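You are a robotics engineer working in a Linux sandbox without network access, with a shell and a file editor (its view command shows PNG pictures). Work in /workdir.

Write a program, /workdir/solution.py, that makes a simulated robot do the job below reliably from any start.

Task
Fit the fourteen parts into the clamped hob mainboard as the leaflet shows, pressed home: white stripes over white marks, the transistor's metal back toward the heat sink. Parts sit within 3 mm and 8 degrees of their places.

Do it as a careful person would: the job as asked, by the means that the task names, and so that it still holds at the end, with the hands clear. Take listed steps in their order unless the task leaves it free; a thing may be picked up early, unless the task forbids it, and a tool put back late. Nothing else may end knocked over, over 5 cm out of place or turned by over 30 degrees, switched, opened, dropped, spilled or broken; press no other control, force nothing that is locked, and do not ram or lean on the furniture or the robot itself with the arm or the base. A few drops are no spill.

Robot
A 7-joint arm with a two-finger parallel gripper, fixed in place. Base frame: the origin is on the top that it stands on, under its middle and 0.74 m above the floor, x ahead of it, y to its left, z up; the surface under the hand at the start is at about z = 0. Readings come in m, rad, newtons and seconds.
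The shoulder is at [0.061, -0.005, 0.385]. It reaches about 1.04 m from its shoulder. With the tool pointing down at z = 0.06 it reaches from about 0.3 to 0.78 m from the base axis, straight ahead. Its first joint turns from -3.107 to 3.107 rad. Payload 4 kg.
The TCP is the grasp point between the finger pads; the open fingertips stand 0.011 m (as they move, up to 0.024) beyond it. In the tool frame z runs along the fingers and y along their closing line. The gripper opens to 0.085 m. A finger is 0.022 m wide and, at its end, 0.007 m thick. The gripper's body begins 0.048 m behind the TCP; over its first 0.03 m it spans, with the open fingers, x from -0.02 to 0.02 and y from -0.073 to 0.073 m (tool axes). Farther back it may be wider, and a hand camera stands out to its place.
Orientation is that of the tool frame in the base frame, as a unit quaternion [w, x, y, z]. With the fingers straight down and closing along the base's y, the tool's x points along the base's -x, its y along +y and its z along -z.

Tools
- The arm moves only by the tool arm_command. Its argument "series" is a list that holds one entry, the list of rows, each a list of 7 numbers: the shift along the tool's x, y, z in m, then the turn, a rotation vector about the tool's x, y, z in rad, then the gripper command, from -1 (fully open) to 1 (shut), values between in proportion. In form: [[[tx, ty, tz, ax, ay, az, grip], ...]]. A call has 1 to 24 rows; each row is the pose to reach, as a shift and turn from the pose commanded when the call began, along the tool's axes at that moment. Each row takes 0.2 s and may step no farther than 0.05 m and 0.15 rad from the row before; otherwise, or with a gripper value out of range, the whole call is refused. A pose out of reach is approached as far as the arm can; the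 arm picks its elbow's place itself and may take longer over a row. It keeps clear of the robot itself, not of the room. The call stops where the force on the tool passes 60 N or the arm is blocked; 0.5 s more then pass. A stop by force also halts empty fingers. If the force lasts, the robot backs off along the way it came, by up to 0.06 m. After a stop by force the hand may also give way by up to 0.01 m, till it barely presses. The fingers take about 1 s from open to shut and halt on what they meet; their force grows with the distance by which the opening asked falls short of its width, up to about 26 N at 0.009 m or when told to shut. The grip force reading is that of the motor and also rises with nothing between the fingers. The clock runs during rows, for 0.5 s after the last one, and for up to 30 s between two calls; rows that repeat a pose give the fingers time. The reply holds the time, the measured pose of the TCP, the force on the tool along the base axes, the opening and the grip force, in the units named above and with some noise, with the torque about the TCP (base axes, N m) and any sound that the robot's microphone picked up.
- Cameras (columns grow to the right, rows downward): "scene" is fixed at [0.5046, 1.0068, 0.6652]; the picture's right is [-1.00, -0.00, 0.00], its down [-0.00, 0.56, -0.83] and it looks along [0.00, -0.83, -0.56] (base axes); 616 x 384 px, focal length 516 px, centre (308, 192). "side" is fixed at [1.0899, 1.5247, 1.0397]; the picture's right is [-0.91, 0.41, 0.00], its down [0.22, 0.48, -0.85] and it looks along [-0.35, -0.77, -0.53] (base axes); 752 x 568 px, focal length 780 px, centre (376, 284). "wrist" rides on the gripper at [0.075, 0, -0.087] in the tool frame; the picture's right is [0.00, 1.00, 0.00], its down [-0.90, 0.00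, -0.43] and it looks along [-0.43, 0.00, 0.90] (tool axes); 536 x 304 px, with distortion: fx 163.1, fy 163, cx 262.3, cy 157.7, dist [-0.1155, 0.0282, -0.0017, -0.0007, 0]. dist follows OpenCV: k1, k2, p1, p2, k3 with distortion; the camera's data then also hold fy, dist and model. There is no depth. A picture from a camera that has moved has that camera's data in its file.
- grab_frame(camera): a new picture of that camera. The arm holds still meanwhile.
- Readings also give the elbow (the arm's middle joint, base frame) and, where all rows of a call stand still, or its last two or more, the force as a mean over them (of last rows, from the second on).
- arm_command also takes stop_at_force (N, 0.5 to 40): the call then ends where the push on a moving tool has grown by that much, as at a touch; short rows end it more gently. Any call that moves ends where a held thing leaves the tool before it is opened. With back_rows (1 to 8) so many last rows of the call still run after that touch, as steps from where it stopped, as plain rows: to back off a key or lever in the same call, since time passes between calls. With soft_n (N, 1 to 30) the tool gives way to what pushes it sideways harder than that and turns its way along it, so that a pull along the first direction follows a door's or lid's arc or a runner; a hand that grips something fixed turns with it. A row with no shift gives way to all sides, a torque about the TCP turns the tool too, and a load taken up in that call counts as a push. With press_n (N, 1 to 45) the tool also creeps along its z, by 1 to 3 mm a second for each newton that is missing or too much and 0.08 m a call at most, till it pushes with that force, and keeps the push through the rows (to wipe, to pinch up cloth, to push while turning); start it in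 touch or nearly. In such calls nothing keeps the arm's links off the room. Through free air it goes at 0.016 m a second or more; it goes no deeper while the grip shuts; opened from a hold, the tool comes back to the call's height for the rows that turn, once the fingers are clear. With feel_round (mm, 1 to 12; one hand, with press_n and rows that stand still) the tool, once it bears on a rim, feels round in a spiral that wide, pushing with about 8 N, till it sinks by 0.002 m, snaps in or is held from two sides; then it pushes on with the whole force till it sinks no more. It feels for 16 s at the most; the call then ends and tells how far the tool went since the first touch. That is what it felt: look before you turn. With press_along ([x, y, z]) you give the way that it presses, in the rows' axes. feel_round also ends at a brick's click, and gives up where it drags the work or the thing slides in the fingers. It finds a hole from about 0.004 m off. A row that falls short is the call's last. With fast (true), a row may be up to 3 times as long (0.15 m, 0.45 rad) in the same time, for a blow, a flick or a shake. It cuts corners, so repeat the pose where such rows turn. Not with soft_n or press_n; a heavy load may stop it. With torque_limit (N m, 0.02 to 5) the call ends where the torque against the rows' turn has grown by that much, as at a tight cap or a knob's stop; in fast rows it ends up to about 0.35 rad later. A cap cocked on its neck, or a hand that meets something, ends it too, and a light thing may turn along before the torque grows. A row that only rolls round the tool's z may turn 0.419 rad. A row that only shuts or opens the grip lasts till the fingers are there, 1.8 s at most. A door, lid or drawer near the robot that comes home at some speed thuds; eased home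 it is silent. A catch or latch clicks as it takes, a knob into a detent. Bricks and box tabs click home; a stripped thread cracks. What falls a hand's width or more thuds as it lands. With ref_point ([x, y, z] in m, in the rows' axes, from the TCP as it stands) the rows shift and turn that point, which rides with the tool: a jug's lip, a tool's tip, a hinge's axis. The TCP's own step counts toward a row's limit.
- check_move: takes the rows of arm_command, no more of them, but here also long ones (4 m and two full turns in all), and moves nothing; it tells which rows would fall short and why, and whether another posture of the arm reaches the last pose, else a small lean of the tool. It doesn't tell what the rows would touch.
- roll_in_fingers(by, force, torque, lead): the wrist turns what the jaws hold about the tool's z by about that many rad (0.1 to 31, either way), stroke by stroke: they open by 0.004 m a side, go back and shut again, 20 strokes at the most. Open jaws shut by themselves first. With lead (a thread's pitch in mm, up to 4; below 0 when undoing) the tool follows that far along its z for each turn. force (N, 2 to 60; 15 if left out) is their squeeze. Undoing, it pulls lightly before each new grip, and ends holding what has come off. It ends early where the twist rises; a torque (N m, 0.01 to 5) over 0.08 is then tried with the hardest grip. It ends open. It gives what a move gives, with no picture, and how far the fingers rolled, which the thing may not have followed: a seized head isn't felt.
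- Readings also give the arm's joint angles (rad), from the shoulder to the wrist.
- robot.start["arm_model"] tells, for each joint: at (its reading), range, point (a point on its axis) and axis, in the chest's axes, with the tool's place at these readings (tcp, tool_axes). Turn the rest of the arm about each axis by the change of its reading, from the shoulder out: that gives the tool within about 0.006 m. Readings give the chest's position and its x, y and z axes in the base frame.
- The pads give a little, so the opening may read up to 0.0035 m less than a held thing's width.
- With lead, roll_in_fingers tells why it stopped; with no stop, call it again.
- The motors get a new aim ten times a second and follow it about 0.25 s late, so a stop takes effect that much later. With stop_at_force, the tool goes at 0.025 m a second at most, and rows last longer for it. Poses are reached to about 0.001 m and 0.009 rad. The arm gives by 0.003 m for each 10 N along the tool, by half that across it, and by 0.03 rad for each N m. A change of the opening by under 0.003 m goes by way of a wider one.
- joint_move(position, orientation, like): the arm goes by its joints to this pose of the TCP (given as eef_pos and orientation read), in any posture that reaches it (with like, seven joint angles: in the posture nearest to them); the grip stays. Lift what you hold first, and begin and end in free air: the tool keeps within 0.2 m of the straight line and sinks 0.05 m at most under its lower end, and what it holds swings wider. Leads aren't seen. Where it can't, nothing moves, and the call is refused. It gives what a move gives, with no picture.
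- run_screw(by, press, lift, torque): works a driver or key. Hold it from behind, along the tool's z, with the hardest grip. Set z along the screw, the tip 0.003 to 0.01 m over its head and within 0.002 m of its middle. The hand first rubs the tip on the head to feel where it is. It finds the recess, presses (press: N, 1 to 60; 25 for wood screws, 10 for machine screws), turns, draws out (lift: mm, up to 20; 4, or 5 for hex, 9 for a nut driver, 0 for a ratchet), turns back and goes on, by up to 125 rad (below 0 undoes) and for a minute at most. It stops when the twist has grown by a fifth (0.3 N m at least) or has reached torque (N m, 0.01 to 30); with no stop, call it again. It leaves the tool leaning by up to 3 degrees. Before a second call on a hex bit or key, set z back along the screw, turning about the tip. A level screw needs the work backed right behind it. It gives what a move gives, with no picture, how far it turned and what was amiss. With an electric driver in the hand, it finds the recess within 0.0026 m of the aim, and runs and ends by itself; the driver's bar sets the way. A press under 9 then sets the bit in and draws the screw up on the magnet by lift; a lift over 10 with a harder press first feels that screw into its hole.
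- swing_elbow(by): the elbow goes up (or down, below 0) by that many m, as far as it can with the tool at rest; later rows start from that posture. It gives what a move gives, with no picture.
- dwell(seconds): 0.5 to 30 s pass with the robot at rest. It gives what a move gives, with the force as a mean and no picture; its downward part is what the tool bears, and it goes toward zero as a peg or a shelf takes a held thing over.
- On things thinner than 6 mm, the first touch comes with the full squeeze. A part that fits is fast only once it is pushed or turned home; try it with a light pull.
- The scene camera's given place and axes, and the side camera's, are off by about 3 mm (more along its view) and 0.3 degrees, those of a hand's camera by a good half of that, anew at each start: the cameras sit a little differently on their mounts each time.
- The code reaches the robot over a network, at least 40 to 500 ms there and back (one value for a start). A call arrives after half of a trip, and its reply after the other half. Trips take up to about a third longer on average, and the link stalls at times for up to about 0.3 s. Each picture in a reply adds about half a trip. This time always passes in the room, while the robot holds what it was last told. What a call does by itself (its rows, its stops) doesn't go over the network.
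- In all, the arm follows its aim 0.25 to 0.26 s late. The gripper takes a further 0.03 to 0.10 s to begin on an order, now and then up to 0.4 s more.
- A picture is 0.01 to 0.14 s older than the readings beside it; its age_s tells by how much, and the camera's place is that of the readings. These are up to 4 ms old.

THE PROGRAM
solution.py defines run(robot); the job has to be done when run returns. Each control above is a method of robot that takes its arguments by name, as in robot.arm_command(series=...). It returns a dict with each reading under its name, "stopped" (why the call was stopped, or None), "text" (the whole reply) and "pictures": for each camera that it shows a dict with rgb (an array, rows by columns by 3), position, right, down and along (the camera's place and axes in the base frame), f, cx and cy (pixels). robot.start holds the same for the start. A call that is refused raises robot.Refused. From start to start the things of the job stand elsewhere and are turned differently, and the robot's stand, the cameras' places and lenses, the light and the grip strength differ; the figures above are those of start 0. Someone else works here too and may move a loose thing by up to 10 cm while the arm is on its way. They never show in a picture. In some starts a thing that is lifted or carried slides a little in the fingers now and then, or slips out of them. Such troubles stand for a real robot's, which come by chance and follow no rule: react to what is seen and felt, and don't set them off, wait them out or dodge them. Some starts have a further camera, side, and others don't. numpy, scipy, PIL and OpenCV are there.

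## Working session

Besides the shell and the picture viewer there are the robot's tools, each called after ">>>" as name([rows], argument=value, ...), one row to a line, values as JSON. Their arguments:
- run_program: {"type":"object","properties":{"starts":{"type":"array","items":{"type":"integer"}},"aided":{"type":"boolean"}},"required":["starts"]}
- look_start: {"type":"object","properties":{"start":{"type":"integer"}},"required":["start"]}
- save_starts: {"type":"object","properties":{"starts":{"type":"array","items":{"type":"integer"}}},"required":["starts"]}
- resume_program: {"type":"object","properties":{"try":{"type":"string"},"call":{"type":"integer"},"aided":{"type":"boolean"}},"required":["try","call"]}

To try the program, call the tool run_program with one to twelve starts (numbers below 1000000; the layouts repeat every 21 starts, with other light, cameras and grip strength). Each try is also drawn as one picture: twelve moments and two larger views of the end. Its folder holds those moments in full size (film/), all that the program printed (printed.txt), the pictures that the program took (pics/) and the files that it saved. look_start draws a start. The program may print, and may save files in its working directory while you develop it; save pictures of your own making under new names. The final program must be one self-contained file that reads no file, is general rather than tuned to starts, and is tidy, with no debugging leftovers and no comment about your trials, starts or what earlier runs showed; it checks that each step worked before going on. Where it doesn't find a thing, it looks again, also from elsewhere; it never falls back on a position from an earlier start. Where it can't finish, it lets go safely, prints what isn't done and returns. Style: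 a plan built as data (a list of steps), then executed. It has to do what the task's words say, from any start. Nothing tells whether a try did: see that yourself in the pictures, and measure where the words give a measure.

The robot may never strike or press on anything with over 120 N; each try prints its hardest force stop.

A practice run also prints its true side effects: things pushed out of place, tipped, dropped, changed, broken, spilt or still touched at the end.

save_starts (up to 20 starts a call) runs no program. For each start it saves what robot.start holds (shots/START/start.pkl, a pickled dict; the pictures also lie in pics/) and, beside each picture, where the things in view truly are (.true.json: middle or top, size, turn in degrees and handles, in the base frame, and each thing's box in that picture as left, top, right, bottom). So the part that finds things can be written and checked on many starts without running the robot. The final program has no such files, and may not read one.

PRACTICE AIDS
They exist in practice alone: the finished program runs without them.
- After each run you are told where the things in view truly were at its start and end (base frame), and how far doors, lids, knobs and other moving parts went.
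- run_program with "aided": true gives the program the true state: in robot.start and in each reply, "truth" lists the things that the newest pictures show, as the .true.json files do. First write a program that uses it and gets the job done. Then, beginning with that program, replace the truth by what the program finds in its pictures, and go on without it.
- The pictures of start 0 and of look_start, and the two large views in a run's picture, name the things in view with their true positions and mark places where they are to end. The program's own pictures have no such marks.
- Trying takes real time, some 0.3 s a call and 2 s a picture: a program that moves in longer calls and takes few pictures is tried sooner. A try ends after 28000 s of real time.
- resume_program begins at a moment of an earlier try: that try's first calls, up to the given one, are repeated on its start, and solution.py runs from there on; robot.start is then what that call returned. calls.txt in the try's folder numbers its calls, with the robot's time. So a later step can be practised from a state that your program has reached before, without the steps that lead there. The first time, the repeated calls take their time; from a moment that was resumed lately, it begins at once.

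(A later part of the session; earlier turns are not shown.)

View /workdir/v/a.png

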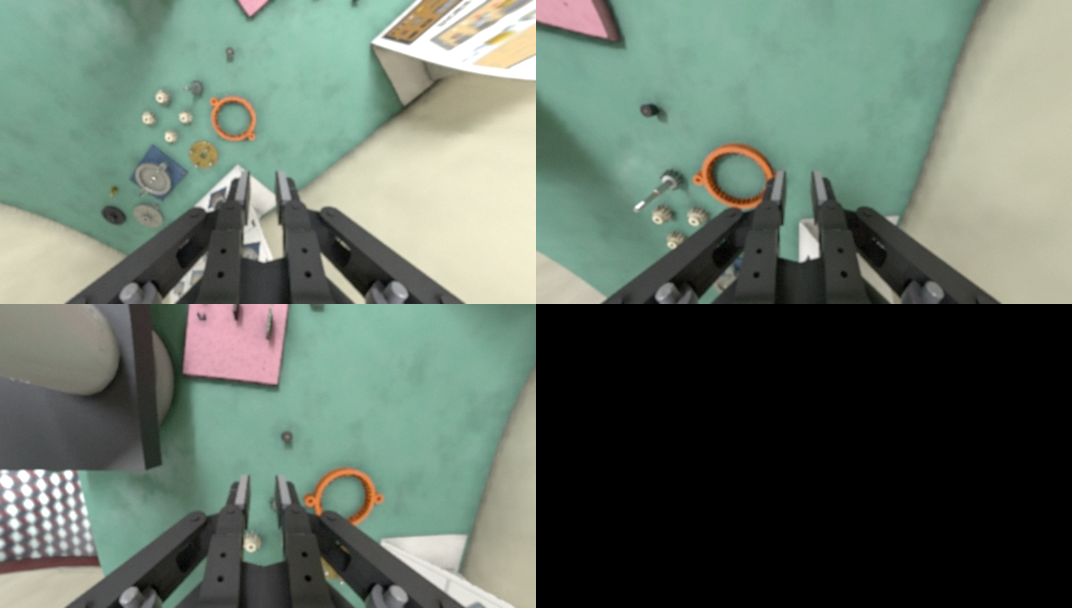

